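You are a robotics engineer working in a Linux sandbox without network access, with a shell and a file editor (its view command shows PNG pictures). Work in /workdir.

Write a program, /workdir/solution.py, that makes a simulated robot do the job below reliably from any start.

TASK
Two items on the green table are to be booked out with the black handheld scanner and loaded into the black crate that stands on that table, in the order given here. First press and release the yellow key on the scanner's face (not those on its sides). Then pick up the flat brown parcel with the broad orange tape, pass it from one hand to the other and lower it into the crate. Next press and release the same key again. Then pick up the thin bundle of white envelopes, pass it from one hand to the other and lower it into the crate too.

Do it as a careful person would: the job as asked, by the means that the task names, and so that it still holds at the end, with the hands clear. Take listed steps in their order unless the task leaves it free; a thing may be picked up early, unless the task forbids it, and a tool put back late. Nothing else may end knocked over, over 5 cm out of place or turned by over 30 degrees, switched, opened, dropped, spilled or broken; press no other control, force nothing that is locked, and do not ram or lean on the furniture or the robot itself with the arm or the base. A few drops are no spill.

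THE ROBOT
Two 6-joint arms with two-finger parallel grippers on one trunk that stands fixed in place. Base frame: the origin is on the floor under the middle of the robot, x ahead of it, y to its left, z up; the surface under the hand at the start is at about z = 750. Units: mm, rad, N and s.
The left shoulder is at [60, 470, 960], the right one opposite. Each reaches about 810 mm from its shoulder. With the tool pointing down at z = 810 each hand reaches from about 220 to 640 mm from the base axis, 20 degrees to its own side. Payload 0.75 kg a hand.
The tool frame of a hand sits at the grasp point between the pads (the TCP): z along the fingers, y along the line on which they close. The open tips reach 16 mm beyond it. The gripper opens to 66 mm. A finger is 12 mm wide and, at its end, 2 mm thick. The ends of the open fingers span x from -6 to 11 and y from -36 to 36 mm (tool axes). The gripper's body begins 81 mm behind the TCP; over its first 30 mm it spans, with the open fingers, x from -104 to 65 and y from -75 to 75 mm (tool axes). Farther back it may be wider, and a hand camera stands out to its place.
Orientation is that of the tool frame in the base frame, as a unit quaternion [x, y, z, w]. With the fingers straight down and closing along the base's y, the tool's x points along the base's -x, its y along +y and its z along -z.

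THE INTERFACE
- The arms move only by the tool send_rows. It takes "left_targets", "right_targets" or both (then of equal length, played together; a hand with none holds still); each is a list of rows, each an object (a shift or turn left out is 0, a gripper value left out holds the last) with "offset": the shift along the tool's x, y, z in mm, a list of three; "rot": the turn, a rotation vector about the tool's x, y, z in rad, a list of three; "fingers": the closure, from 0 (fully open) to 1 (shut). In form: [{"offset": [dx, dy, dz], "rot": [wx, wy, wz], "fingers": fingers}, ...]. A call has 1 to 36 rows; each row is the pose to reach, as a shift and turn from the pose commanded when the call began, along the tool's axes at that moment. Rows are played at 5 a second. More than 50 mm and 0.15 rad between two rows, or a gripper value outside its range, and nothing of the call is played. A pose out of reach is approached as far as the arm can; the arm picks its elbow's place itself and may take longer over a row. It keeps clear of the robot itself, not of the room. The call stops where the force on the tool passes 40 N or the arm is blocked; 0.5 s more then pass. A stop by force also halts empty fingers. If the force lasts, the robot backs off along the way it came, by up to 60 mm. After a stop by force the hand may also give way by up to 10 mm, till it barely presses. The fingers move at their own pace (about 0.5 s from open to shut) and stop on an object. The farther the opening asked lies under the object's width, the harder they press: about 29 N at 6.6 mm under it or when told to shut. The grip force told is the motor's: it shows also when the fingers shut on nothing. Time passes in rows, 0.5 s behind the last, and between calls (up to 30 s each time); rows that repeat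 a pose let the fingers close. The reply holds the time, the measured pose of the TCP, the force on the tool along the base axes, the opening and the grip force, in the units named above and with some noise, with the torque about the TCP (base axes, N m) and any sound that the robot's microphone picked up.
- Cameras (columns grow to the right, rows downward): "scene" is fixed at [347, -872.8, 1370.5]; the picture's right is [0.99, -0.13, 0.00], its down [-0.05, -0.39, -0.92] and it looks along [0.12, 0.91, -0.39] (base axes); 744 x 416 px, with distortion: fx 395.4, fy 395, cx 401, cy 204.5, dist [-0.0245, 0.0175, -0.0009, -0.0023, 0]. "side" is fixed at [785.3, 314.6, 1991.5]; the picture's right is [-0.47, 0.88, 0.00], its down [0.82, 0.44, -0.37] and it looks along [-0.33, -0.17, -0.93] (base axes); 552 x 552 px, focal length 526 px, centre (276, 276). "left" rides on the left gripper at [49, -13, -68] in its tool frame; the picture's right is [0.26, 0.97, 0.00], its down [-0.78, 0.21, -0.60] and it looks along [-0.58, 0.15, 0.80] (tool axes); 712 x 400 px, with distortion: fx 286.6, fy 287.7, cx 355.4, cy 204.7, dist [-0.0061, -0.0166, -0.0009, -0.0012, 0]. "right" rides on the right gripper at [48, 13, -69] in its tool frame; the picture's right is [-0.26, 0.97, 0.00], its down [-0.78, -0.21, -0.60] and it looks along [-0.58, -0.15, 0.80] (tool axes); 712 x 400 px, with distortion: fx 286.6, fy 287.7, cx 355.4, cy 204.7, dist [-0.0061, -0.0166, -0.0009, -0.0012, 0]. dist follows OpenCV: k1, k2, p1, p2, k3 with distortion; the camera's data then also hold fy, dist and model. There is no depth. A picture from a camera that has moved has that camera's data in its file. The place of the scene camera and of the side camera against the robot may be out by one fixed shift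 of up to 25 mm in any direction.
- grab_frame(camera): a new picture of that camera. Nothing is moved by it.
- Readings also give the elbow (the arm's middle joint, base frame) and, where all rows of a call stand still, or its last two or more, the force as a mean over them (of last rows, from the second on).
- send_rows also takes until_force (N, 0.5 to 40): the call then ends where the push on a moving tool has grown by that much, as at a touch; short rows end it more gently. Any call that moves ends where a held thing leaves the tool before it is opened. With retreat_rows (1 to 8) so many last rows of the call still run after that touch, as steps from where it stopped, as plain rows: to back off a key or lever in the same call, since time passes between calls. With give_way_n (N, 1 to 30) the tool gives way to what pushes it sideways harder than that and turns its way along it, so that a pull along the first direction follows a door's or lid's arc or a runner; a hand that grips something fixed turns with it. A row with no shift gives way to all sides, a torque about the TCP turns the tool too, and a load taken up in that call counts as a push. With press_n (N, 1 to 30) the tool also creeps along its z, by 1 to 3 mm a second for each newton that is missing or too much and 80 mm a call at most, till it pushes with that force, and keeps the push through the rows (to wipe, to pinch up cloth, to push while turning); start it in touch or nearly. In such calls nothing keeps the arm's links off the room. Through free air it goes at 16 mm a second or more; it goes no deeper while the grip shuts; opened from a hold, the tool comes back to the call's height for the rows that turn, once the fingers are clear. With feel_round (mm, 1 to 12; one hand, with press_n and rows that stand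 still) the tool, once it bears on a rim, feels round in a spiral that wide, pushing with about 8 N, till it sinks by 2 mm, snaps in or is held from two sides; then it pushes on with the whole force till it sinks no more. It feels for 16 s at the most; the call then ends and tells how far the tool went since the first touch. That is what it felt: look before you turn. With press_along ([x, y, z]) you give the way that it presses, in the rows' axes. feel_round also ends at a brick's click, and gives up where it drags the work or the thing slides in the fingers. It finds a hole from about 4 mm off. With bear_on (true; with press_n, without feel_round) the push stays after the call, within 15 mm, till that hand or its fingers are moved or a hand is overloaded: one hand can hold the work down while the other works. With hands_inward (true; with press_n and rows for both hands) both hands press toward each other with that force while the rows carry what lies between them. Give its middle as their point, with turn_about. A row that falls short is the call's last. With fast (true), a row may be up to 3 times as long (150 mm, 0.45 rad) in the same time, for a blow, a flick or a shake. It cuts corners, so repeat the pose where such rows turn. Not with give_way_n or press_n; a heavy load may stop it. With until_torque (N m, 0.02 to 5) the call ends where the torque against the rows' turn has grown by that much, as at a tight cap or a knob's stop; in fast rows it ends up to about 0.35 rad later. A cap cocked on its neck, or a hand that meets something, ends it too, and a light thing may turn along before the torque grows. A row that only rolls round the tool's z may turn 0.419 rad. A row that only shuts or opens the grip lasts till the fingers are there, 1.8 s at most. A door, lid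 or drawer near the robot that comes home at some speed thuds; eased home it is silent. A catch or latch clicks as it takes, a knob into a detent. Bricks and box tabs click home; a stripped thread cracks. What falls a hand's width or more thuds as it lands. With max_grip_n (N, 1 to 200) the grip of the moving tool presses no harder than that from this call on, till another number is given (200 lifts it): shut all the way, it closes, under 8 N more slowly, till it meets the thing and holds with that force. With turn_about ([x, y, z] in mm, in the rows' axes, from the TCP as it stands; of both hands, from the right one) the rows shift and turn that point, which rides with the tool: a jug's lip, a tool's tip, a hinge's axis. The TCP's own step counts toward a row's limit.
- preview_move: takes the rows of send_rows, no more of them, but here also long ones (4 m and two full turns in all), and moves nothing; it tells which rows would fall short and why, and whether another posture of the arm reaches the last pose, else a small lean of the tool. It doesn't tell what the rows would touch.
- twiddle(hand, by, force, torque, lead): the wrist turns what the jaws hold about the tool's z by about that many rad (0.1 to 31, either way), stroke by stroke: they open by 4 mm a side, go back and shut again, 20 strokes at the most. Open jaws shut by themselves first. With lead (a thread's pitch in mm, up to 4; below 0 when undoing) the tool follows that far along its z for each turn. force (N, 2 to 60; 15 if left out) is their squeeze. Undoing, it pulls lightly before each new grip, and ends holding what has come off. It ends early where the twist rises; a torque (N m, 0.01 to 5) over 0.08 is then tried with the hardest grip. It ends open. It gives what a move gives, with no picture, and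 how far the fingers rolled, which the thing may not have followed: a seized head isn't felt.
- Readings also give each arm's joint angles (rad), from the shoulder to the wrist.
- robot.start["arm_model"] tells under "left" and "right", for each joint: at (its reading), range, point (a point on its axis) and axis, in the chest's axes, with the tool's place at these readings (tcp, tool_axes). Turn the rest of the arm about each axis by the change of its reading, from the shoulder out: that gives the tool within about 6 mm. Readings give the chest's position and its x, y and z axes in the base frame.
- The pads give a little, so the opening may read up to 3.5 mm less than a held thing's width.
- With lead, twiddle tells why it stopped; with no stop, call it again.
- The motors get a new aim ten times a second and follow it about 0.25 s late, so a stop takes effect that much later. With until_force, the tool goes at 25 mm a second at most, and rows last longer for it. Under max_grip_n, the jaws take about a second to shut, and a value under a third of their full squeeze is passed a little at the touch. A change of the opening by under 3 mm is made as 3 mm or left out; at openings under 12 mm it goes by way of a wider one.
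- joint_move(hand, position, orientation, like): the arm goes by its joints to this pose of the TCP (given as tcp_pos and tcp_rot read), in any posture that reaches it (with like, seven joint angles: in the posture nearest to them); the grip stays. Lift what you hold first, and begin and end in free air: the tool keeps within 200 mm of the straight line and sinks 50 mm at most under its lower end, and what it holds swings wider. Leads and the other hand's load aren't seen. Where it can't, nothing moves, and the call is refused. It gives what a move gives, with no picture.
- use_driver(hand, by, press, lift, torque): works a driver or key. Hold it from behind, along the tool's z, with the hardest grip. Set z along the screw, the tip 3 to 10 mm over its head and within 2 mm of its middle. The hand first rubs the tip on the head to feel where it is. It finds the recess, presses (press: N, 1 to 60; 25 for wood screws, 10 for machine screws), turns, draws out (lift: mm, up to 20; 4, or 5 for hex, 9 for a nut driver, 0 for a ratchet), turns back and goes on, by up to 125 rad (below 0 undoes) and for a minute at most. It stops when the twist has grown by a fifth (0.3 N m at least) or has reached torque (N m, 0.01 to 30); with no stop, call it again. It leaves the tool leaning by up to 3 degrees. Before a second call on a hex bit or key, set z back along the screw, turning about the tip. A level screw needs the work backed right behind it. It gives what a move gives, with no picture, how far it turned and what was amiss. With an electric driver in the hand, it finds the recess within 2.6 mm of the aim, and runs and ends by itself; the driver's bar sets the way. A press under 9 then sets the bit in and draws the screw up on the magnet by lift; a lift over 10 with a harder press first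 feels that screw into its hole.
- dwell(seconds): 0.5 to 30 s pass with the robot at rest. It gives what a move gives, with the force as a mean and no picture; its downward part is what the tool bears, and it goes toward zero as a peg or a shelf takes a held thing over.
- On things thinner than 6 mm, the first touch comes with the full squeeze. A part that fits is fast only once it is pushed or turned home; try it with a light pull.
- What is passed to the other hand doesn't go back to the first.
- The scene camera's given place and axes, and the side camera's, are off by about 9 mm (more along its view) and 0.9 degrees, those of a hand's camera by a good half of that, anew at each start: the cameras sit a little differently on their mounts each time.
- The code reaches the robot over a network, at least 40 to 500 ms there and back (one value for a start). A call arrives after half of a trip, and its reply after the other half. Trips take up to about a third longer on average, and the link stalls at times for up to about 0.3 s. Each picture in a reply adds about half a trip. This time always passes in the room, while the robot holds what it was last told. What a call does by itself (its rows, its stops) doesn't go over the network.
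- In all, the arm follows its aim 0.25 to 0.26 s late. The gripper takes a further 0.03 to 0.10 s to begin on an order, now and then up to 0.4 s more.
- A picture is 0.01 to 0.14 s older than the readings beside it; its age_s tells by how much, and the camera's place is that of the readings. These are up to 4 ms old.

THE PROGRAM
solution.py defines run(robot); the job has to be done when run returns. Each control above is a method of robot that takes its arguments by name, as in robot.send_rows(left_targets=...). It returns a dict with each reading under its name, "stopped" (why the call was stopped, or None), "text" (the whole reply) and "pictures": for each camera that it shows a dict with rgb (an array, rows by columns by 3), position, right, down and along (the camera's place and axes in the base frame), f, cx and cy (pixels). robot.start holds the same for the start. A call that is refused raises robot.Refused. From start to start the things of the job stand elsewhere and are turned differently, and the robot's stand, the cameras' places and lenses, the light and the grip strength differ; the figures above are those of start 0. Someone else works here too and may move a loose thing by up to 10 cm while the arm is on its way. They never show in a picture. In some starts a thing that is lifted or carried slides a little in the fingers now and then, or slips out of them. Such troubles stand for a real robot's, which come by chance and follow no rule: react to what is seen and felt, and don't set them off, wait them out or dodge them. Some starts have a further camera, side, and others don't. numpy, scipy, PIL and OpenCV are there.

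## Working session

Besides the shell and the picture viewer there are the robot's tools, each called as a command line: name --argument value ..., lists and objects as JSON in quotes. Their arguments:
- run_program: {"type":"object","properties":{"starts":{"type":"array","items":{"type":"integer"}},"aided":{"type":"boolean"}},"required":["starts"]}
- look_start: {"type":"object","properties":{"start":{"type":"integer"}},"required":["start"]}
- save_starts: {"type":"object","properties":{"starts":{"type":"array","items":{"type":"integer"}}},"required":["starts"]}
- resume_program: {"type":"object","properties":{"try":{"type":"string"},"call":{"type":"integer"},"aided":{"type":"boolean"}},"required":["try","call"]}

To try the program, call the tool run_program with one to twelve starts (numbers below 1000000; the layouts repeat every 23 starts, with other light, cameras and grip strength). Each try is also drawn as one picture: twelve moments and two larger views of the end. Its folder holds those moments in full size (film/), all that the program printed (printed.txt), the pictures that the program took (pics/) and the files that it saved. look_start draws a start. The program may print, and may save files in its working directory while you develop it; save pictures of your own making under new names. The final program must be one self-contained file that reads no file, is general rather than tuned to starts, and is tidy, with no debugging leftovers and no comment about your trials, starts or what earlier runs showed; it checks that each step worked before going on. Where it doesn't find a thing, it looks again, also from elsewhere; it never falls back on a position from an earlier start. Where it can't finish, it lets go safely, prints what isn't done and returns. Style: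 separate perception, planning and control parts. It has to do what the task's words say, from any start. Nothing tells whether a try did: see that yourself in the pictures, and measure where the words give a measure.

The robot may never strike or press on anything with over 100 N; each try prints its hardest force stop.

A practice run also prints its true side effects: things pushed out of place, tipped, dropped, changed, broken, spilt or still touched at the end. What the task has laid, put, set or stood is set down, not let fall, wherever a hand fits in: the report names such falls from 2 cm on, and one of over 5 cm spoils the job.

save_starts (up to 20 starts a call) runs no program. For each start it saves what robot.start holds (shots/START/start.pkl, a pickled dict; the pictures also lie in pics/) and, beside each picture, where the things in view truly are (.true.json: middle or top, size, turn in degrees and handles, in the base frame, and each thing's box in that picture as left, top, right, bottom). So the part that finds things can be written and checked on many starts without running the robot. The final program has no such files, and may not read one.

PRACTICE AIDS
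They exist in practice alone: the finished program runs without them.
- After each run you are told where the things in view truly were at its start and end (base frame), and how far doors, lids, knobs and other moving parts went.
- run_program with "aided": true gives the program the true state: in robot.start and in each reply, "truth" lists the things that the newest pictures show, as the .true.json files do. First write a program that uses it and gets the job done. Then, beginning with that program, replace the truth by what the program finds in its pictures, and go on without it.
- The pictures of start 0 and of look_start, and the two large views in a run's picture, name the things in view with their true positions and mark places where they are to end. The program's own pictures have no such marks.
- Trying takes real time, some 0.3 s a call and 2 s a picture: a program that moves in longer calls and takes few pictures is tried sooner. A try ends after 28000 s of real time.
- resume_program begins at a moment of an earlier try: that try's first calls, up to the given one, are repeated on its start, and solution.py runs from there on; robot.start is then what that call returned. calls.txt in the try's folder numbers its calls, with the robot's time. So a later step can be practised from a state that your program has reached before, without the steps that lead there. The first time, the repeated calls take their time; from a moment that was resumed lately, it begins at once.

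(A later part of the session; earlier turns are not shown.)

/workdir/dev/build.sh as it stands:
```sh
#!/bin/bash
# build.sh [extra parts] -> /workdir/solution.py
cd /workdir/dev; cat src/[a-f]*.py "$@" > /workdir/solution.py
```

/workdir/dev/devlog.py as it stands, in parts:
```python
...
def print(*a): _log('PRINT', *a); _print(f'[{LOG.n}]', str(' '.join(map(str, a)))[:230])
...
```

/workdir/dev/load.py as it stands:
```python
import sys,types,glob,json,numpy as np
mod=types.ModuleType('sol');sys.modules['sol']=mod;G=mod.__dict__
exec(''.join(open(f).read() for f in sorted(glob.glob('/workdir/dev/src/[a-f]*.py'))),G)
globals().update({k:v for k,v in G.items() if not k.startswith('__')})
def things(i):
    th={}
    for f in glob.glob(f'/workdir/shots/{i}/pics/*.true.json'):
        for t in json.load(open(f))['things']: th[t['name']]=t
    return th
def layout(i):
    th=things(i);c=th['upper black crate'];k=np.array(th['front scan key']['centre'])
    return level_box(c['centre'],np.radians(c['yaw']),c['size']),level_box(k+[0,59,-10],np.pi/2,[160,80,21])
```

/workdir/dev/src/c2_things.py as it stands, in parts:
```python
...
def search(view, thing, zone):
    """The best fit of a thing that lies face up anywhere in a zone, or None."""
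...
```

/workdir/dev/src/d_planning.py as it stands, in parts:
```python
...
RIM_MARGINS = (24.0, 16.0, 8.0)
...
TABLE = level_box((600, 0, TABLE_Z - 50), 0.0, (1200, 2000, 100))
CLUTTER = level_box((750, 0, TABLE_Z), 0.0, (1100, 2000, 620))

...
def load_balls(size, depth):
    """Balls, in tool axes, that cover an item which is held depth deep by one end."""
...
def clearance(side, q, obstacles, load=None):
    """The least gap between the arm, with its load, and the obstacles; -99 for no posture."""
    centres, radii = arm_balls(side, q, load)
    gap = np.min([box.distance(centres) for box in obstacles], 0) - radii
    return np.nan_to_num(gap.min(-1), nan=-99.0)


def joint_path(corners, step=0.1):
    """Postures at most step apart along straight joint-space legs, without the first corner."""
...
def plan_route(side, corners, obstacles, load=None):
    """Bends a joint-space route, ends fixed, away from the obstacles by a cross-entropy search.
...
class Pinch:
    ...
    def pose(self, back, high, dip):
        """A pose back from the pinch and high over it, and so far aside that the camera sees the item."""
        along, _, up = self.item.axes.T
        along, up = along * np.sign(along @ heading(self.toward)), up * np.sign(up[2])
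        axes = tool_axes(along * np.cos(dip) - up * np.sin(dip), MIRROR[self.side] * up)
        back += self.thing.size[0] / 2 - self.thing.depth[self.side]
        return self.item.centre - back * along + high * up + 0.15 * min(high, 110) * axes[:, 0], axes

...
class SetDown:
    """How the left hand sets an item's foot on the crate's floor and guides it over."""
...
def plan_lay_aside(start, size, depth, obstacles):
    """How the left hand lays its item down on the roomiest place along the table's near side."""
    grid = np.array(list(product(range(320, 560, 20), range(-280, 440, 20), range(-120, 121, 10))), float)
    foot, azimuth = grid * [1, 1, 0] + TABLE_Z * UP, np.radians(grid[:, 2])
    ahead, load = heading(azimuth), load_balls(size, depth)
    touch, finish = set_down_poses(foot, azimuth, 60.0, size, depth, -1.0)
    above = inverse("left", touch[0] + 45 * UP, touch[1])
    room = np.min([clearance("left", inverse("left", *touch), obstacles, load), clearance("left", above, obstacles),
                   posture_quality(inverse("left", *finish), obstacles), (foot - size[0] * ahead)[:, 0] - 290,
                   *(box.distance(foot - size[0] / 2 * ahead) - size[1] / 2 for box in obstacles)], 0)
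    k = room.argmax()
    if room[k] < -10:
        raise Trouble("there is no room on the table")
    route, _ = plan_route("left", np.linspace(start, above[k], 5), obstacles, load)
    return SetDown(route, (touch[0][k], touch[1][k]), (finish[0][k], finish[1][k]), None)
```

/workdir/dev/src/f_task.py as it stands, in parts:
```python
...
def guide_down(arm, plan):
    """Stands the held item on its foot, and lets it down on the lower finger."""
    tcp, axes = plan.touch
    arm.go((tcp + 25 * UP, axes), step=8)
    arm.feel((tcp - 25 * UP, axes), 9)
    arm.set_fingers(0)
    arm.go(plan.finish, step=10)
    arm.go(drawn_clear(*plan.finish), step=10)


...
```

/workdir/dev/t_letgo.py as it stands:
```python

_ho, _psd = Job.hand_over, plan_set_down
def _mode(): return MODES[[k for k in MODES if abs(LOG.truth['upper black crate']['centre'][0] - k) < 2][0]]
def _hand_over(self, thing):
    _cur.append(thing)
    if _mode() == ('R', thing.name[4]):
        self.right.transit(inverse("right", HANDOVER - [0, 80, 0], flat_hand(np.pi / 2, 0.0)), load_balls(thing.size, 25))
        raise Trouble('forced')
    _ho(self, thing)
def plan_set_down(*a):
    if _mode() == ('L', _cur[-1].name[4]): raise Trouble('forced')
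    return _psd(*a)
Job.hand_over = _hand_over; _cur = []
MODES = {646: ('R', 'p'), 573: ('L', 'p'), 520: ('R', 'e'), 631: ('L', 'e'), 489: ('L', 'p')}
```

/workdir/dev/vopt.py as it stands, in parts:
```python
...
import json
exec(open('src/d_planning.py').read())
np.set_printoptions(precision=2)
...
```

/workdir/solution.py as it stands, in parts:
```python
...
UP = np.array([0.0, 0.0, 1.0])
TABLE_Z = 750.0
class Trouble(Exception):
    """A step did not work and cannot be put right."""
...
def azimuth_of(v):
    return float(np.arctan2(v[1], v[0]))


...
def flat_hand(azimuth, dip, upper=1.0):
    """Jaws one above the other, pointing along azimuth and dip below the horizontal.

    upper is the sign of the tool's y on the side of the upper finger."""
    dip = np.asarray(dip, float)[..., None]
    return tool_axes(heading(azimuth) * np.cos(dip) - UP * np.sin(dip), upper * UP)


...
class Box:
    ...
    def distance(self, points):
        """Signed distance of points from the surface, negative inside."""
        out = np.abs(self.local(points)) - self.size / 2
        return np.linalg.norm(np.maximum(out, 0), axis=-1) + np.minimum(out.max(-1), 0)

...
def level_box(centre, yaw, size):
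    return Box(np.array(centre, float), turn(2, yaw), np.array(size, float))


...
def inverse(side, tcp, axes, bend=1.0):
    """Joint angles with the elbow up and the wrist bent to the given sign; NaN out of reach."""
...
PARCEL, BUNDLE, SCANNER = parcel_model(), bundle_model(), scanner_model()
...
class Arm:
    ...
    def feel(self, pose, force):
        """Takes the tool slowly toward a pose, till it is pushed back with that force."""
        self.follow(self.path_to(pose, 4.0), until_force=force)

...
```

```bash
cd /workdir/dev; python - <<'E'
def sub(f, a, b):
    s=open(f).read(); assert s.count(a)==1, (f,a,s.count(a))
    open(f,'w').write(s.replace(a,b))
f='src/d_planning.py'
sub(f,"(foot - size[0] * ahead)[:, 0] - 290,","-NEAR_SIDE.distance(foot - size[0] * ahead),")
sub(f,"CLUTTER = level_box(","NEAR_SIDE = level_box((440, 80, TABLE_Z), 0.0, (300, 760, 400))\nCLUTTER = level_box(")
E
timeout 300 python - <<'E'
from load import *
start=inverse('left',np.array([340,75,1235.]),flat_hand(-np.pi/2,0,-1))
for i in range(23):
    crate,sc=layout(i)
    try:
        p=plan_lay_aside(start,PARCEL.size,28,[crate,sc]);print(i,p.touch[0].round()[:2],round(np.degrees(azimuth_of(p.touch[1][:,2]))),round(clearance('left',np.array(joint_path(p.route,.03)),[crate],load_balls(PARCEL.size,28)).min()),end=' | ')
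    except Trouble: print(i,'none',end=' | ')
E
cat src/[a-f]*.py t_letgo.py devlog.py > /workdir/solution.py
```

```text
0 [335.   7.] -100 94 | 1 [ 325. -173.] -80 115 | 2 none | 3 [335. -13.] -100 91 | 4 [433.  15.] -10 15 | 5 [320. 308.] -90 10 | 6 [ 356. -164.] -60 31 | 7 [ 305. -173.] -80 50 | 8 [320. 152.] 90 19 | 9 [ 320. -152.] -90 71 | 10 [ 320. -152.] -90 76 | 11 [ 320. -152.] -90 122 | 12 none | 13 [335. 153.] 100 46 | 14 [ 363. -152.] -50 14 | 15 [320. 132.] 90 27 | 16 [355. 173.] 100 67 | 17 [ 325. -173.] -80 34 | 18 [ 320. -152.] -90 77 | 19 [ 320. -152.] -90 88 | 20 none | 21 [ 320. -152.] -90 120 | 22 [350. 177.] 110 66 | 
```

run_program --starts '[0,1,2,5]' --aided true

```text
start 0: the program ran to its end; ended at 90 s after 41 calls; force stops 0; side effects: none; picture: runs/031_start0/film.png
truly, at the start (base frame, mm): front scan key middle [460.0, -139.0, 770.0], slid to -0.0 (shut 0.0, open 1.0); orange-taped parcel middle [380.0, -350.0, 890.0], turned -90.0 degrees; upper black crate middle [646.0, 295.0, 901.0], turned -31.0 degrees; bundle of envelopes middle [666.0, -120.0, 848.0], turned 0.0 degrees; small upright parcel middle [380.0, -350.0, 812.0], turned -90.0 degrees; big parcel middle [658.0, -388.0, 988.0], turned -66.0 degrees
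truly, at the end (base frame, mm): front scan key middle [460.0, -139.0, 770.0], slid to -0.0 (shut 0.0, open 1.0); orange-taped parcel middle [379.0, -351.0, 890.0], turned -89.0 degrees; upper black crate middle [646.0, 295.0, 901.0], turned -31.0 degrees; bundle of envelopes middle [666.0, -120.0, 848.0], turned 0.0 degrees; big parcel middle [658.0, -388.0, 988.0], turned -66.0 degrees; small upright parcel middle [380.0, -350.0, 812.0], turned -90.0 degrees; square parcel middle [646.0, -374.0, 839.0], turned -60.0 degrees
truly, parts that move: front scan key slides from 0 (shut) to 1 (open) mm: -0 at the start, -0 to 1.2 on the way, -0 at the end; left scan key slides from 0 (shut) to 1 (open) mm: -0 at the start, -0 to -0 on the way, -0 at the end
[34] Stopped, as forced. Not done: passing the parcel from hand to hand; lowering the parcel into the crate; pressing the key for the envelopes; passing the envelopes from hand to hand; lowering the envelopes into the crate.

start 1: the program ran to its end; ended at 94 s after 48 calls; force stops 1, the hardest at 40 N; side effects: parcel orange is still touched; picture: runs/031_start1/film.png
truly, at the start (base frame, mm): front scan key middle [410.0, -89.0, 770.0], slid to -0.0 (shut 0.0, open 1.0); orange-taped parcel middle [330.0, -300.0, 890.0], turned -90.0 degrees; upper black crate middle [573.0, 378.0, 901.0], turned -95.0 degrees; bundle of envelopes middle [616.0, -70.0, 848.0], turned 0.0 degrees; big parcel middle [608.0, -338.0, 988.0], turned -66.0 degrees; small upright parcel middle [330.0, -300.0, 812.0], turned -90.0 degrees
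truly, at the end (base frame, mm): front scan key middle [410.0, -89.0, 770.0], slid to -0.0 (shut 0.0, open 1.0); orange-taped parcel middle [330.0, -215.0, 871.0], turned -80.0 degrees; upper black crate middle [573.0, 378.0, 901.0], turned -95.0 degrees; bundle of envelopes middle [616.0, -70.0, 848.0], turned 0.0 degrees; small upright parcel middle [334.0, -332.0, 812.0], turned -80.0 degrees; left scan key middle [373.0, -18.0, 760.0], slid to -0.0 (shut 0.0, open 1.0); handheld scanner middle [410.0, -30.0, 760.0], turned 0.0 degrees; square parcel middle [596.0, -324.0, 839.0], turned -60.0 degrees; held parcel middle [620.0, -100.0, 795.0], turned -90.0 degrees; big parcel middle [608.0, -338.0, 988.0], turned -66.0 degrees
truly, parts that move: front scan key slides from 0 (shut) to 1 (open) mm: -0 at the start, -0 to 1.2 on the way, -0 at the end; left scan key slides from 0 (shut) to 1 (open) mm: -0 at the start, -0 to -0 on the way, -0 at the end
[45] Stopped, as forced. Not done: lowering the parcel into the crate; pressing the key for the envelopes; passing the envelopes from hand to hand; lowering the envelopes into the crate.
[48] Could not put the item down and draw back, as the left arm was stopped: stopped in row 2 (left hand): the force on the tool passed its limit at 40 N (the readings are from after the stop); the commanded pose is now the measured on

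start 2: the program ran to its end; ended at 208 s after 101 calls; force stops 0; side effects: none; picture: runs/031_start2/film.png
truly, at the start (base frame, mm): front scan key middle [460.0, -189.0, 770.0], slid to -0.0 (shut 0.0, open 1.0); orange-taped parcel middle [380.0, -400.0, 890.0], turned -90.0 degrees; upper black crate middle [520.0, 222.0, 901.0], turned 18.0 degrees; bundle of envelopes middle [666.0, -170.0, 848.0], turned 0.0 degrees; small upright parcel middle [380.0, -400.0, 812.0], turned -90.0 degrees; big parcel middle [658.0, -438.0, 988.0], turned -66.0 degrees
truly, at the end (base frame, mm): front scan key middle [460.0, -189.0, 770.0], slid to -0.0 (shut 0.0, open 1.0); orange-taped parcel middle [590.0, 239.0, 772.0], turned 19.0 degrees; upper black crate middle [520.0, 222.0, 901.0], turned 18.0 degrees; bundle of envelopes middle [668.0, -170.0, 848.0], turned -1.0 degrees; big parcel middle [658.0, -438.0, 988.0], turned -66.0 degrees; handheld scanner middle [460.0, -130.0, 760.0], turned 0.0 degrees; left scan key middle [423.0, -118.0, 760.0], slid to -0.0 (shut 0.0, open 1.0); held parcel middle [670.0, -200.0, 795.0], turned -90.0 degrees; small upright parcel middle [380.0, -400.0, 812.0], turned -90.0 degrees
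truly, parts that move: front scan key slides from 0 (shut) to 1 (open) mm: -0 at the start, -0 to 1.2 on the way, -0 at the end; left scan key slides from 0 (shut) to 1 (open) mm: -0 at the start, -0 to -0 on the way, -0 at the end; right scan key slides from 0 (shut) to 1 (open) mm: -0 at the start, -0 to -0 on the way, -0 at the end; scanner power key slides from 0 (shut) to 1 (open) mm: -0 at the start, -0 to -0 on the way, -0 at the end
[92] Stopped, as forced. Not done: passing the envelopes from hand to hand; lowering the envelopes into the crate.

start 5: the program ran to its end; ended at 240 s after 113 calls; force stops 0; side effects: envelope bundle was dropped, not set down; bundle of envelopes was let fall 6 cm into its place; picture: runs/031_start5/film.png
truly, at the start (base frame, mm): front scan key middle [410.0, -189.0, 770.0], slid to -0.0 (shut 0.0, open 1.0); orange-taped parcel middle [330.0, -400.0, 890.0], turned -90.0 degrees; upper black crate middle [631.0, 147.0, 901.0], turned 0.0 degrees; bundle of envelopes middle [616.0, -170.0, 848.0], turned 0.0 degrees; big parcel middle [608.0, -438.0, 988.0], turned -66.0 degrees; small upright parcel middle [330.0, -400.0, 812.0], turned -90.0 degrees; square parcel middle [596.0, -424.0, 839.0], turned -60.0 degrees
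truly, at the end (base frame, mm): front scan key middle [410.0, -189.0, 770.0], slid to -0.0 (shut 0.0, open 1.0); orange-taped parcel middle [625.0, 155.0, 772.0], turned -25.0 degrees; upper black crate middle [631.0, 147.0, 901.0], turned 0.0 degrees; bundle of envelopes middle [294.0, 300.0, 757.0], turned 47.0 degrees
truly, parts that move: front scan key slides from 0 (shut) to 1 (open) mm: -0 at the start, -0 to 1.2 on the way, -0 at the end; left scan key slides from 0 (shut) to 1 (open) mm: -0 at the start, -0 to -0 on the way, -0 at the end; right scan key slides from 0 (shut) to 1 (open) mm: -0 at the start, -0 to -0 on the way, -0 at the end; scanner power key slides from 0 (shut) to 1 (open) mm: -0 at the start, -0 to -0 on the way, -0 at the end
[104] Stopped, as forced. Not done: lowering the envelopes into the crate.
```

```bash
cd /workdir/runs; sed -n '/^\[104\]/,$p' 031_start5/log.txt | cut -c1-260; ls 031_start5 031_start5/film; grep -h "PLAN down" 026_*/log.txt | cut -c1-150
```

```text
[104] 211.5 hand_over.e send_ r p=[342.6, -212.3, 1299.5] F=[-10.1, -0.8, -9.3] w=65.7 
PRINT Stopped, as forced. Not done: lowering the envelopes into the crate.
[105] 215.3 let_go.e send_ r p=[331.7, -370.0, 1380.6] F=[0.9, -0.1, -9.3] w=65.7 
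[106] 221.4 let_go.e send_ l p=[319.9, 305.1, 953.6] F=[-10.7, 1.5, -0.5] w=13.3 
      moved bundle of en [344.0, 2.0, 1237.0] -> [254.0, 261.0, 903.0] 40.0 53 [802.0, 1005.0]
[107] 222.8 guide_down.e send_ l p=[325.5, 305.7, 939.0] F=[7.1, 2.8, 12.6] w=13.2 
      moved bundle of en [254.0, 261.0, 903.0] -> [258.0, 262.0, 892.0] 38.0 53 [791.0, 993.0]
[108] 225.2 guide_down.e send_ l p=[334.3, 308.1, 922.0] F=[0.9, -0.3, 0.1] w=13.3 {'stopped': "stopped in row 8 (left hand): the force on the tool changed by as much as was asked; the commanded pose now lies on the row's line, as far along as the tool got"}
      moved bundle of en [258.0, 262.0, 892.0] -> [264.0, 263.0, 883.0] 37.0 52 [787.0, 979.0]
[109] 226.7 guide_down.e send_ l p=[332.0, 307.1, 921.3] F=[1.2, 0.2, -0.8] w=65.5 
      moved bundle of en [264.0, 263.0, 883.0] -> [273.0, 281.0, 807.0] 34.0 79 [750.0, 865.0]
[110] 230.1 guide_down.e send_ l p=[326.7, 403.3, 842.4] F=[-2.0, 0.6, 12.8] w=65.7 
      moved bundle of en [273.0, 281.0, 807.0] -> [281.0, 285.0, 802.0] 36.0 55 [750.0, 855.0]
[111] 232.1 guide_down.e send_ l p=[325.1, 413.3, 903.5] F=[2.0, -1.7, -11.4] w=65.5 
      moved bundle of en [281.0, 285.0, 802.0] -> [294.0, 300.0, 757.0] 47.0 0 [750.0, 764.0]
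[112] 233.2 let_go.e joint l p=[286.7, 381.8, 904.6] F=[13.3, 1.9, -5.5] w=65.5 
[113] 239.6 let_go.e send_ l p=[345.6, 85.1, 1233.1] F=[2.9, 0.0, -6.6] w=65.5 
031_start5:
calls.txt
film
film.png
log.pkl
log.txt
pics
printed.txt
solution.py

031_start5/film:
00_0s.png
01_23s.png
02_43s.png
03_54s.png
04_72s.png
05_91s.png
06_113s.png
07_136s.png
08_160s.png
09_181s.png
10_215s.png
11_240s.png
      PLAN down rest [605.8 300.1 771.5] -22 touch [618.5 294.9 909.1] finish [541.6 326.3 865.3] q [ 2.8  4.5 14.1  1.   6.7 14.1]
      PLAN down rest [641.8 329.4 763. ] 8 touch [648.4 330.4 916.5] finish [556.3 317.7 855.6] q [ 3.2  5.4 12.3 -3.5  8.3 21.9]
      PLAN down rest [651.1 285.5 771.5] -13 touch [664.5 282.4 909.1] finish [583.5 300.8 865.3] q [ 3.2  6.2 11.2 -0.8  7.9 17. ]
      PLAN down rest [678.3 283.5 763. ] -13 touch [684.9 282.  916.5] finish [600.1 301.2 866.2] q [ 3.1  7.   9.5 -0.6  8.8 16.8]
      PLAN down rest [571.3 392.1 771.5] -86 touch [572.2 378.4 909.1] finish [567.4 453.8 875.5] q [-0.4  5.7 12.1  6.2 13.9 -1.1]
      PLAN down rest [565.4 352.9 763. ] -86 touch [565.9 346.3 916.5] finish [560.8 426.1 876.6] q [ 0.2  5.4 12.4  6.3 13.5 -0.5]
      PLAN down rest [587.  242.4 771.5] 20 touch [599.9 247.1 909.1] finish [510.  214.8 844.4] q [ 5.4  5.7 12.1 -5.5 10.2 26.7]
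      PLAN down rest [548.9 228.8 794. ] 20 touch [555.2 231.  947.5] finish [467.7 199.6 886.6] q [ 6.2  4.4 13.  -5.6 10.9 27.2]
      PLAN down rest [637.6 235.4 771.5] -23 touch [650.2 229.9 909.1] finish [580.9 259.9 875.5] q [ 3.8  6.4 10.9  0.2  8.  15.3]
      PLAN down rest [656.5 221.1 763. ] -23 touch [662.7 218.5 916.5] finish [589.2 250.3 876.6] q [ 3.9  7.   9.5  0.1  8.8 15.5]
      PLAN down rest [635.6 254.1 771.5] -17 touch [648.7 250.2 909.1] finish [569.1 273.9 865.3] q [ 3.7  6.  11.5 -0.7  7.8 16.9]
      PLAN down rest [658.1 247.4 763. ] -17 touch [664.5 245.5 916.5] finish [581.2 270.3 866.2] q [ 3.7  6.7 10.2 -0.6  8.5 16.8]
      PLAN down rest [613.5 159.6 771.5] -30 touch [625.4 152.6 909.1] finish [560.1 190.8 875.5] q [  5.1   6.9  10.1   0.2   8.4 -16. ]
      PLAN down rest [638.1 147.7 763. ] -30 touch [643.8 144.3 916.5] finish [581.4 180.8 886.9] q [  5.    7.8   8.    0.2   9.4 -16. ]
      PLAN down rest [564.6 282.5 771.5] 17 touch [577.7 286.6 909.1] finish [486.6 257.9 844.4] q [ 4.9  4.2 14.6 -5.6  8.9 26.4]
      PLAN down rest [454.7 268.  763. ] -153 touch [448.7 264.9 916.5] finish [525.9 305.  866.2] q [ 3.   6.  11.4  4.3 18.4 -7.7]
```

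View /workdir/runs/031_start5/film.png

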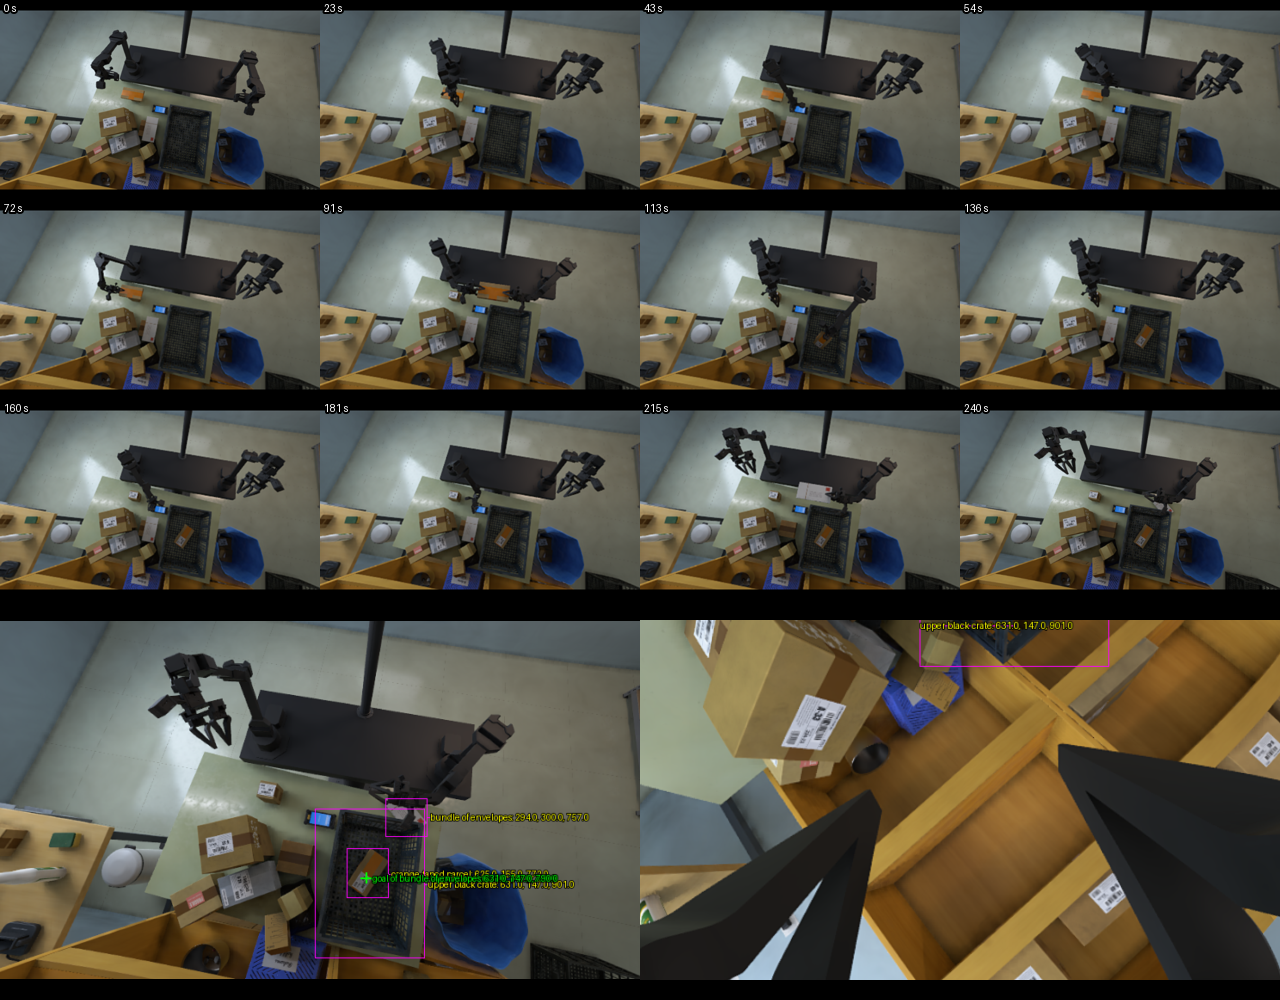

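```bash
cd /workdir/dev; cat > foot.py <<'E'
import sys,re,glob
for d in sorted(sum([glob.glob('/workdir/runs/'+g) for g in sys.argv[1:]],[])):
    T=open(d+'/log.txt').read().splitlines();out=[]
    for i,l in enumerate(T):
        if 'PLAN down' in l: tz=float(re.search(r'touch \[([^]]*)',l)[1].split()[2]);foot=None;prev=None;arm=True
        if 'moved' in l and ('orange' in l or 'bundle' in l): foot=l
        m=re.search(r'(set_down|guide_down)\.(.) send_ l p=\[([^]]*)\].* w=([0-9.]+)',l)
        if m:
            if float(m[4])>60 and arm and prev:
                arm=False;f=re.search(r'\[([0-9.]+), [0-9.]+\]$',pf)
                out.append(f"{m[2]} dz {float(prev[3].split(',')[2])-tz:+.0f} foot {f and float(f[1])-756} {'stop' if 'as much' in pl else 'full'}")
            prev=m;pl=l
        pf=foot if 'foot' in dir() and foot else ''
    print(d.split('/')[-1][4:],' | '.join(out),end=' ;; ')
E
python foot.py '024*' '025*' '026*'
```

```text
start10 p dz +6 foot 0.0 stop | e dz -16 foot 0.0 full ;; start11 p dz -5 foot 0.0 stop | e dz -17 foot 0.0 full ;; start12 p dz -13 foot 0.0 stop | e dz -26 foot 0.0 full ;; start13 p dz -12 foot 0.0 stop | e dz -13 foot 0.0 full ;; start14 p dz -1 foot 0.0 stop | e dz -12 foot 0.0 stop ;; start15 p dz -0 foot 0.0 stop ;; start16 p dz -8 foot 0.0 stop | e dz -26 foot 0.0 stop ;; start17 p dz -17 foot 0.0 stop | e dz -20 foot 0.0 stop ;; start18 p dz -15 foot 0.0 stop | e dz -22 foot 0.0 full ;; start19 p dz +1 foot 0.0 stop | e dz -15 foot 0.0 stop ;; start20 p dz -9 foot 0.0 stop | e dz -16 foot 0.0 full ;; start21 p dz -7 foot 0.0 stop | e dz -19 foot 0.0 full ;; start22 p dz -9 foot 0.0 stop | e dz -16 foot 0.0 stop ;; start6  ;; start15 p dz +7 foot 0.0 stop | e dz -9 foot 0.0 stop ;; start23 p dz -9 foot 0.0 stop | e dz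 +6 foot 0.0 stop ;; start24 p dz +1 foot 0.0 stop | e dz +2 foot 0.0 stop ;; start25 p dz +0 foot 0.0 stop | e dz -3 foot 31.0 stop ;; start26 p dz +3 foot 0.0 stop | e dz -6 foot 0.0 stop ;; start27 p dz +4 foot 0.0 stop | e dz +23 foot 20.0 stop ;; start28 p dz -4 foot 0.0 stop | e dz -10 foot 0.0 full ;; start6 p dz +1 foot 0.0 stop | e dz -12 foot 0.0 stop ;; 
```

```bash
cd /workdir/dev; python - <<'E'
def sub(f, a, b):
    s=open(f).read(); assert s.count(a)==1, (f,a,s.count(a))
    open(f,'w').write(s.replace(a,b))
f='src/d_planning.py'
sub(f,"range(-280, 440, 20)","range(-160, 440, 20)")
sub(f,'''    if room[k] < -10:
        raise Trouble("there is no room on the table")
    route, _ = plan_route("left", np.linspace(start, above[k], 5), obstacles, load)
    return SetDown(route, (touch[0][k], touch[1][k]), (finish[0][k], finish[1][k]), None)
''','''    if room[k] > RIM_MARGINS[1]:
        route, gap = plan_route("left", np.linspace(start, above[k], 5), obstacles, load)
        if gap > RIM_MARGINS[0]:
            return SetDown(route, (touch[0][k], touch[1][k]), (finish[0][k], finish[1][k]), None)
    raise Trouble("there is no room on the table")
''')
f='src/f_task.py'
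sub(f,'''    arm.feel((tcp - 25 * UP, axes), 9)
''','''    arm.feel((tcp - 25 * UP, axes), 9)
    if arm.pose[0][2] > tcp[2] + 12:
        arm.feel((tcp - 15 * UP, axes), 9)
''')
E
timeout 300 python - <<'E'
from load import *
start=inverse('left',np.array([340,75,1235.]),flat_hand(-np.pi/2,0,-1))
for i in range(23):
    crate,sc=layout(i)
    try:
        p=plan_lay_aside(start,PARCEL.size,28,[crate,sc]);print(i,crate.centre[0],p.touch[0].round()[:2],round(np.degrees(azimuth_of(p.touch[1][:,2]))),round(clearance('left',np.array(joint_path(p.route,.03)),[crate],load_balls(PARCEL.size,28)).min()),end=' | ')
    except Trouble: print(i,'none',end=' | ')
E
sed -i "s/^MODES.*/MODES = {646: ('L', 'p'), 657: ('L', 'e')}/" t_letgo.py; cat src/[a-f]*.py t_letgo.py devlog.py > /workdir/solution.py
```

```text
0 646.0 [335.   7.] -100 94 | 1 none | 2 none | 3 657.0 [335. -13.] -100 91 | 4 none | 5 none | 6 none | 7 none | 8 none | 9 none | 10 none | 11 655.0 [320. -72.] -90 111 | 12 none | 13 677.0 [335. 153.] 100 46 | 14 none | 15 601.0 [320. 132.] 90 27 | 16 635.0 [355. 173.] 100 67 | 17 none | 18 none | 19 none | 20 none | 21 606.0 [320. -72.] -90 106 | 22 622.0 [350. 177.] 110 66 | 
```

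run_program --starts '[0,3]' --aided true

```text
start 0: the program ran to its end; ended at 117 s after 54 calls; force stops 0; side effects: none; picture: runs/032_start0/film.png
truly, at the start (base frame, mm): front scan key middle [460.0, -139.0, 770.0], slid to -0.0 (shut 0.0, open 1.0); orange-taped parcel middle [380.0, -350.0, 890.0], turned -90.0 degrees; upper black crate middle [646.0, 295.0, 901.0], turned -31.0 degrees; bundle of envelopes middle [666.0, -120.0, 848.0], turned 0.0 degrees; small upright parcel middle [380.0, -350.0, 812.0], turned -90.0 degrees; big parcel middle [658.0, -388.0, 988.0], turned -66.0 degrees
truly, at the end (base frame, mm): front scan key middle [460.0, -139.0, 770.0], slid to -0.0 (shut 0.0, open 1.0); orange-taped parcel middle [320.0, -72.0, 765.0], turned -89.0 degrees; upper black crate middle [646.0, 295.0, 901.0], turned -31.0 degrees; bundle of envelopes middle [666.0, -120.0, 848.0], turned 0.0 degrees
truly, parts that move: front scan key slides from 0 (shut) to 1 (open) mm: -0 at the start, -0 to 1.2 on the way, -0 at the end; left scan key slides from 0 (shut) to 1 (open) mm: -0 at the start, -0 to -0 on the way, -0 at the end
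[45] Stopped, as forced. Not done: lowering the parcel into the crate; pressing the key for the envelopes; passing the envelopes from hand to hand; lowering the envelopes into the crate.

start 3: the program ran to its end; ended at 235 s after 112 calls; force stops 0; side effects: none; picture: runs/032_start3/film.png
truly, at the start (base frame, mm): front scan key middle [460.0, -189.0, 770.0], slid to -0.0 (shut 0.0, open 1.0); orange-taped parcel middle [380.0, -400.0, 890.0], turned -90.0 degrees; upper black crate middle [657.0, 271.0, 901.0], turned 149.0 degrees; bundle of envelopes middle [666.0, -170.0, 848.0], turned 0.0 degrees; small upright parcel middle [380.0, -400.0, 812.0], turned -90.0 degrees; big parcel middle [658.0, -438.0, 988.0], turned -66.0 degrees
truly, at the end (base frame, mm): front scan key middle [460.0, -189.0, 770.0], slid to -0.0 (shut 0.0, open 1.0); orange-taped parcel middle [641.0, 220.0, 772.0], turned -22.0 degrees; upper black crate middle [657.0, 271.0, 901.0], turned 149.0 degrees; bundle of envelopes middle [331.0, -59.0, 757.0], turned 81.0 degrees
truly, parts that move: front scan key slides from 0 (shut) to 1 (open) mm: -0 at the start, -0 to 1.2 on the way, -0 at the end; left scan key slides from 0 (shut) to 1 (open) mm: -0 at the start, -0 to -0 on the way, -0 at the end
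[103] Stopped, as forced. Not done: lowering the envelopes into the crate.
```

```bash
cd /workdir/dev; ./build.sh devlog.py; cp -r src src_033; timeout 200 python mock2.py 0 5 | tail -8
```

```text
start 0 dip 0 1.0 -10 dip 10 -1.0 110 t 191 cpu 3
start 5
  CLOSE right scanner -12 [ 436. -162.  908.]
  CLOSE right table 8 [ 436. -162.  908.] dip 0 1.0 -70
  CLOSE left crate 12 [602. 134. 889.] dip 10 -1.0 110
  CLOSE left crate 8 [624. 140. 892.] t 198 cpu 3
```

run_program --starts '[1001,1002,1003,1004,1005,1006,1007,1008,1009,1010,1011,1012]'

```text
start 1001: the program ran to its end; ended at 249 s after 115 calls; force stops 0; side effects: none; picture: runs/033_start1001/film.png
truly, at the start (base frame, mm): front scan key middle [410.0, -189.0, 770.0], slid to -0.0 (shut 0.0, open 1.0); orange-taped parcel middle [330.0, -400.0, 890.0], turned -90.0 degrees; upper black crate middle [525.0, 228.0, 901.0], turned -162.0 degrees; bundle of envelopes middle [616.0, -170.0, 848.0], turned 0.0 degrees; big parcel middle [608.0, -438.0, 988.0], turned -66.0 degrees; small upright parcel middle [330.0, -400.0, 812.0], turned -90.0 degrees; square parcel middle [596.0, -424.0, 839.0], turned -60.0 degrees
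truly, at the end (base frame, mm): front scan key middle [410.0, -189.0, 770.0], slid to -0.0 (shut 0.0, open 1.0); orange-taped parcel middle [599.0, 212.0, 772.0], turned 18.0 degrees; upper black crate middle [525.0, 228.0, 901.0], turned -162.0 degrees; bundle of envelopes middle [652.0, 214.0, 794.0], turned -162.0 degrees; big parcel middle [608.0, -438.0, 988.0], turned -66.0 degrees
truly, parts that move: front scan key slides from 0 (shut) to 1 (open) mm: -0 at the start, -0 to 1.2 on the way, -0 at the end; left scan key slides from 0 (shut) to 1 (open) mm: -0 at the start, -0 to -0 on the way, -0 at the end; right scan key slides from 0 (shut) to 1 (open) mm: -0 at the start, -0 to -0 on the way, -0 at the end

start 1002: the program ran to its end; ended at 258 s after 123 calls; force stops 0; side effects: none; picture: runs/033_start1002/film.png
truly, at the start (base frame, mm): front scan key middle [460.0, -139.0, 770.0], slid to -0.0 (shut 0.0, open 1.0); orange-taped parcel middle [380.0, -350.0, 890.0], turned -90.0 degrees; upper black crate middle [677.0, 257.0, 901.0], turned -168.0 degrees; bundle of envelopes middle [666.0, -120.0, 848.0], turned 0.0 degrees; small upright parcel middle [380.0, -350.0, 812.0], turned -90.0 degrees; big parcel middle [658.0, -388.0, 988.0], turned -66.0 degrees
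truly, at the end (base frame, mm): front scan key middle [460.0, -139.0, 770.0], slid to -0.0 (shut 0.0, open 1.0); orange-taped parcel middle [685.0, 251.0, 772.0], turned -18.0 degrees; upper black crate middle [677.0, 257.0, 901.0], turned -168.0 degrees; bundle of envelopes middle [738.0, 334.0, 785.0], turned -174.0 degrees; big parcel middle [658.0, -388.0, 988.0], turned -66.0 degrees
truly, parts that move: front scan key slides from 0 (shut) to 1 (open) mm: -0 at the start, -0 to 1.2 on the way, -0 at the end; left scan key slides from 0 (shut) to 1 (open) mm: -0 at the start, -0 to -0 on the way, -0 at the end

start 1003: the program ran to its end; ended at 244 s after 117 calls; force stops 0; side effects: none; picture: runs/033_start1003/film.png
truly, at the start (base frame, mm): front scan key middle [460.0, -139.0, 770.0], slid to -0.0 (shut 0.0, open 1.0); orange-taped parcel middle [380.0, -350.0, 890.0], turned -90.0 degrees; upper black crate middle [489.0, 225.0, 901.0], turned 176.0 degrees; bundle of envelopes middle [666.0, -120.0, 848.0], turned 0.0 degrees; small upright parcel middle [380.0, -350.0, 812.0], turned -90.0 degrees; big parcel middle [658.0, -388.0, 988.0], turned -66.0 degrees
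truly, at the end (base frame, mm): front scan key middle [460.0, -139.0, 770.0], slid to -0.0 (shut 0.0, open 1.0); orange-taped parcel middle [550.0, 234.0, 772.0], turned 20.0 degrees; upper black crate middle [489.0, 225.0, 901.0], turned 176.0 degrees; bundle of envelopes middle [594.0, 257.0, 794.0], turned -161.0 degrees; big parcel middle [658.0, -388.0, 988.0], turned -66.0 degrees
truly, parts that move: front scan key slides from 0 (shut) to 1 (open) mm: -0 at the start, -0 to 1.2 on the way, -0 at the end; left scan key slides from 0 (shut) to 1 (open) mm: -0 at the start, -0 to -0 on the way, -0 at the end; right scan key slides from 0 (shut) to 1 (open) mm: -0 at the start, -0 to -0 on the way, -0 at the end

start 1004: the program ran to its end; ended at 229 s after 119 calls; force stops 0; side effects: none; picture: runs/033_start1004/film.png
truly, at the start (base frame, mm): front scan key middle [410.0, -89.0, 770.0], slid to -0.0 (shut 0.0, open 1.0); orange-taped parcel middle [330.0, -300.0, 890.0], turned -90.0 degrees; upper black crate middle [601.0, 360.0, 901.0], turned 158.0 degrees; bundle of envelopes middle [616.0, -70.0, 848.0], turned 0.0 degrees; big parcel middle [608.0, -338.0, 988.0], turned -66.0 degrees; small upright parcel middle [330.0, -300.0, 812.0], turned -90.0 degrees
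truly, at the end (base frame, mm): front scan key middle [410.0, -89.0, 770.0], slid to -0.0 (shut 0.0, open 1.0); orange-taped parcel middle [632.0, 324.0, 772.0], turned -14.0 degrees; upper black crate middle [601.0, 360.0, 901.0], turned 158.0 degrees; bundle of envelopes middle [694.0, 307.0, 794.0], turned 171.0 degrees; big parcel middle [608.0, -338.0, 988.0], turned -66.0 degrees
truly, parts that move: front scan key slides from 0 (shut) to 1 (open) mm: -0 at the start, -0 to 1.2 on the way, -0 at the end; left scan key slides from 0 (shut) to 1 (open) mm: -0 at the start, -0 to -0 on the way, -0 at the end; right scan key slides from 0 (shut) to 1 (open) mm: -0 at the start, -0 to -0 on the way, -0 at the end; scanner power key slides from 0 (shut) to 1 (open) mm: -0 at the start, -0 to -0 on the way, -0 at the end

start 1005: the program ran to its end; ended at 259 s after 118 calls; force stops 0; side effects: none; picture: runs/033_start1005/film.png
truly, at the start (base frame, mm): front scan key middle [460.0, -139.0, 770.0], slid to -0.0 (shut 0.0, open 1.0); orange-taped parcel middle [380.0, -350.0, 890.0], turned -90.0 degrees; upper black crate middle [635.0, 310.0, 901.0], turned 107.0 degrees; bundle of envelopes middle [666.0, -120.0, 848.0], turned 0.0 degrees; small upright parcel middle [380.0, -350.0, 812.0], turned -90.0 degrees; big parcel middle [658.0, -388.0, 988.0], turned -66.0 degrees
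truly, at the end (base frame, mm): front scan key middle [460.0, -139.0, 770.0], slid to -0.0 (shut 0.0, open 1.0); orange-taped parcel middle [599.0, 318.0, 772.0], turned -77.0 degrees; upper black crate middle [635.0, 310.0, 901.0], turned 107.0 degrees; bundle of envelopes middle [604.0, 261.0, 794.0], turned 103.0 degrees; big parcel middle [658.0, -388.0, 988.0], turned -66.0 degrees
truly, parts that move: front scan key slides from 0 (shut) to 1 (open) mm: -0 at the start, -0 to 1.2 on the way, -0 at the end; left scan key slides from 0 (shut) to 1 (open) mm: -0 at the start, -0 to -0 on the way, -0 at the end

start 1006: the program ran to its end; ended at 271 s after 138 calls; force stops 1, the hardest at 40 N; side effects: none; picture: runs/033_start1006/film.png
truly, at the start (base frame, mm): front scan key middle [460.0, -189.0, 770.0], slid to -0.0 (shut 0.0, open 1.0); orange-taped parcel middle [380.0, -400.0, 890.0], turned -90.0 degrees; upper black crate middle [521.0, 275.0, 901.0], turned -178.0 degrees; bundle of envelopes middle [666.0, -170.0, 848.0], turned 0.0 degrees; small upright parcel middle [380.0, -400.0, 812.0], turned -90.0 degrees; big parcel middle [658.0, -438.0, 988.0], turned -66.0 degrees
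truly, at the end (base frame, mm): front scan key middle [457.0, -189.0, 770.0], slid to -0.0 (shut 0.0, open 1.0); orange-taped parcel middle [567.0, 268.0, 772.0], turned 23.0 degrees; upper black crate middle [521.0, 275.0, 901.0], turned -177.0 degrees; bundle of envelopes middle [625.0, 283.0, 794.0], turned -159.0 degrees; big parcel middle [658.0, -438.0, 988.0], turned -66.0 degrees
truly, parts that move: front scan key slides from 0 (shut) to 1 (open) mm: -0 at the start, -0 to 1.2 on the way, -0 at the end; left scan key slides from 0 (shut) to 1 (open) mm: -0 at the start, -0 to -0 on the way, -0 at the end; right scan key slides from 0 (shut) to 1 (open) mm: -0 at the start, -0 to -0 on the way, -0 at the end; scanner power key slides from 0 (shut) to 1 (open) mm: -0 at the start, -0 to -0 on the way, -0 at the end
[94] Trying again, as the right arm was stopped: stopped in row 6 (right hand): the force on the tool passed its limit at 40 N (the readings are from after the stop); the commanded pose is now the measured one.

start 1007: the program ran to its end; ended at 268 s after 123 calls; force stops 0; side effects: none; picture: runs/033_start1007/film.png
truly, at the start (base frame, mm): front scan key middle [460.0, -139.0, 770.0], slid to -0.0 (shut 0.0, open 1.0); orange-taped parcel middle [380.0, -350.0, 890.0], turned -90.0 degrees; upper black crate middle [552.0, 323.0, 901.0], turned -103.0 degrees; bundle of envelopes middle [666.0, -120.0, 848.0], turned 0.0 degrees; small upright parcel middle [380.0, -350.0, 812.0], turned -90.0 degrees; big parcel middle [658.0, -388.0, 988.0], turned -66.0 degrees
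truly, at the end (base frame, mm): front scan key middle [460.0, -139.0, 770.0], slid to -0.0 (shut 0.0, open 1.0); orange-taped parcel middle [558.0, 275.0, 772.0], turned -93.0 degrees; upper black crate middle [552.0, 323.0, 901.0], turned -103.0 degrees; bundle of envelopes middle [565.0, 389.0, 792.0], turned -104.0 degrees; big parcel middle [658.0, -388.0, 988.0], turned -66.0 degrees
truly, parts that move: front scan key slides from 0 (shut) to 1 (open) mm: -0 at the start, -0 to 1.2 on the way, -0 at the end; left scan key slides from 0 (shut) to 1 (open) mm: -0 at the start, -0 to -0 on the way, -0 at the end

start 1008: the program ran to its end; ended at 251 s after 117 calls; force stops 0; side effects: none; picture: runs/033_start1008/film.png
truly, at the start (base frame, mm): front scan key middle [460.0, -189.0, 770.0], slid to -0.0 (shut 0.0, open 1.0); orange-taped parcel middle [380.0, -400.0, 890.0], turned -90.0 degrees; upper black crate middle [608.0, 316.0, 901.0], turned -169.0 degrees; bundle of envelopes middle [666.0, -170.0, 848.0], turned 0.0 degrees; small upright parcel middle [380.0, -400.0, 812.0], turned -90.0 degrees; big parcel middle [658.0, -438.0, 988.0], turned -66.0 degrees
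truly, at the end (base frame, mm): front scan key middle [460.0, -189.0, 770.0], slid to -0.0 (shut 0.0, open 1.0); orange-taped parcel middle [649.0, 321.0, 772.0], turned 14.0 degrees; upper black crate middle [608.0, 316.0, 901.0], turned -169.0 degrees; bundle of envelopes middle [709.0, 337.0, 794.0], turned -165.0 degrees; big parcel middle [658.0, -438.0, 988.0], turned -66.0 degrees
truly, parts that move: front scan key slides from 0 (shut) to 1 (open) mm: -0 at the start, -0 to 1.2 on the way, -0 at the end; left scan key slides from 0 (shut) to 1 (open) mm: -0 at the start, -0 to -0 on the way, -0 at the end

start 1009: the program ran to its end; ended at 236 s after 117 calls; force stops 0; side effects: none; picture: runs/033_start1009/film.png
truly, at the start (base frame, mm): front scan key middle [460.0, -189.0, 770.0], slid to -0.0 (shut 0.0, open 1.0); orange-taped parcel middle [380.0, -400.0, 890.0], turned -90.0 degrees; upper black crate middle [500.0, 176.0, 901.0], turned -3.0 degrees; bundle of envelopes middle [666.0, -170.0, 848.0], turned 0.0 degrees; small upright parcel middle [380.0, -400.0, 812.0], turned -90.0 degrees; big parcel middle [658.0, -438.0, 988.0], turned -66.0 degrees
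truly, at the end (base frame, mm): front scan key middle [460.0, -189.0, 770.0], slid to -0.0 (shut 0.0, open 1.0); orange-taped parcel middle [563.0, 183.0, 772.0], turned -1.0 degrees; upper black crate middle [500.0, 176.0, 901.0], turned -3.0 degrees; bundle of envelopes middle [615.0, 157.0, 794.0], turned 177.0 degrees; big parcel middle [658.0, -438.0, 988.0], turned -66.0 degrees
truly, parts that move: front scan key slides from 0 (shut) to 1 (open) mm: -0 at the start, -0 to 1.2 on the way, -0 at the end; left scan key slides from 0 (shut) to 1 (open) mm: -0 at the start, -0 to -0 on the way, -0 at the end; right scan key slides from 0 (shut) to 1 (open) mm: -0 at the start, -0 to -0 on the way, -0 at the end

start 1010: the program ran to its end; ended at 270 s after 117 calls; force stops 0; side effects: none; picture: runs/033_start1010/film.png
truly, at the start (base frame, mm): front scan key middle [460.0, -139.0, 770.0], slid to -0.0 (shut 0.0, open 1.0); orange-taped parcel middle [380.0, -350.0, 890.0], turned -90.0 degrees; upper black crate middle [606.0, 356.0, 901.0], turned 173.0 degrees; bundle of envelopes middle [666.0, -120.0, 848.0], turned 0.0 degrees; small upright parcel middle [380.0, -350.0, 812.0], turned -90.0 degrees; big parcel middle [658.0, -388.0, 988.0], turned -66.0 degrees
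truly, at the end (base frame, mm): front scan key middle [460.0, -139.0, 770.0], slid to -0.0 (shut 0.0, open 1.0); orange-taped parcel middle [645.0, 332.0, 772.0], turned 12.0 degrees; upper black crate middle [606.0, 356.0, 901.0], turned 173.0 degrees; bundle of envelopes middle [716.0, 338.0, 794.0], turned 175.0 degrees; big parcel middle [658.0, -388.0, 988.0], turned -66.0 degrees
truly, parts that move: front scan key slides from 0 (shut) to 1 (open) mm: -0 at the start, -0 to 1.2 on the way, -0 at the end; left scan key slides from 0 (shut) to 1 (open) mm: -0 at the start, -0 to -0 on the way, -0 at the end; right scan key slides from 0 (shut) to 1 (open) mm: -0 at the start, -0 to -0 on the way, -0 at the end

start 1011: the program ran to its end; ended at 231 s after 120 calls; force stops 0; side effects: none; picture: runs/033_start1011/film.png
truly, at the start (base frame, mm): front scan key middle [460.0, -139.0, 770.0], slid to -0.0 (shut 0.0, open 1.0); orange-taped parcel middle [380.0, -350.0, 890.0], turned -90.0 degrees; upper black crate middle [622.0, 318.0, 901.0], turned 111.0 degrees; bundle of envelopes middle [666.0, -120.0, 848.0], turned 0.0 degrees; small upright parcel middle [380.0, -350.0, 812.0], turned -90.0 degrees; big parcel middle [658.0, -388.0, 988.0], turned -66.0 degrees
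truly, at the end (base frame, mm): front scan key middle [460.0, -139.0, 770.0], slid to -0.0 (shut 0.0, open 1.0); orange-taped parcel middle [613.0, 311.0, 772.0], turned -69.0 degrees; upper black crate middle [622.0, 318.0, 901.0], turned 111.0 degrees; bundle of envelopes middle [646.0, 266.0, 794.0], turned 111.0 degrees; big parcel middle [658.0, -388.0, 988.0], turned -66.0 degrees
truly, parts that move: front scan key slides from 0 (shut) to 1 (open) mm: -0 at the start, -0 to 1.2 on the way, -0 at the end; left scan key slides from 0 (shut) to 1 (open) mm: -0 at the start, -0 to -0 on the way, -0 at the end; right scan key slides from 0 (shut) to 1 (open) mm: -0 at the start, -0 to -0 on the way, -0 at the end; scanner power key slides from 0 (shut) to 1 (open) mm: -0 at the start, -0 to -0 on the way, -0 at the end

start 1012: the program ran to its end; ended at 240 s after 113 calls; force stops 0; side effects: none; picture: runs/033_start1012/film.png
truly, at the start (base frame, mm): front scan key middle [460.0, -139.0, 770.0], slid to -0.0 (shut 0.0, open 1.0); orange-taped parcel middle [380.0, -350.0, 890.0], turned -90.0 degrees; upper black crate middle [646.0, 295.0, 901.0], turned -31.0 degrees; bundle of envelopes middle [666.0, -120.0, 848.0], turned 0.0 degrees; small upright parcel middle [380.0, -350.0, 812.0], turned -90.0 degrees; big parcel middle [658.0, -388.0, 988.0], turned -66.0 degrees
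truly, at the end (base frame, mm): front scan key middle [460.0, -139.0, 770.0], slid to -0.0 (shut 0.0, open 1.0); orange-taped parcel middle [663.0, 276.0, 772.0], turned -12.0 degrees; upper black crate middle [646.0, 295.0, 901.0], turned -31.0 degrees; bundle of envelopes middle [724.0, 225.0, 794.0], turned 164.0 degrees; big parcel middle [658.0, -388.0, 988.0], turned -66.0 degrees
truly, parts that move: front scan key slides from 0 (shut) to 1 (open) mm: -0 at the start, -0 to 1.2 on the way, -0 at the end; left scan key slides from 0 (shut) to 1 (open) mm: -0 at the start, -0 to -0 on the way, -0 at the end; right scan key slides from 0 (shut) to 1 (open) mm: -0 at the start, -0 to -0 on the way, -0 at the end; scanner power key slides from 0 (shut) to 1 (open) mm: -0 at the start, -0 to -0 on the way, -0 at the end
```

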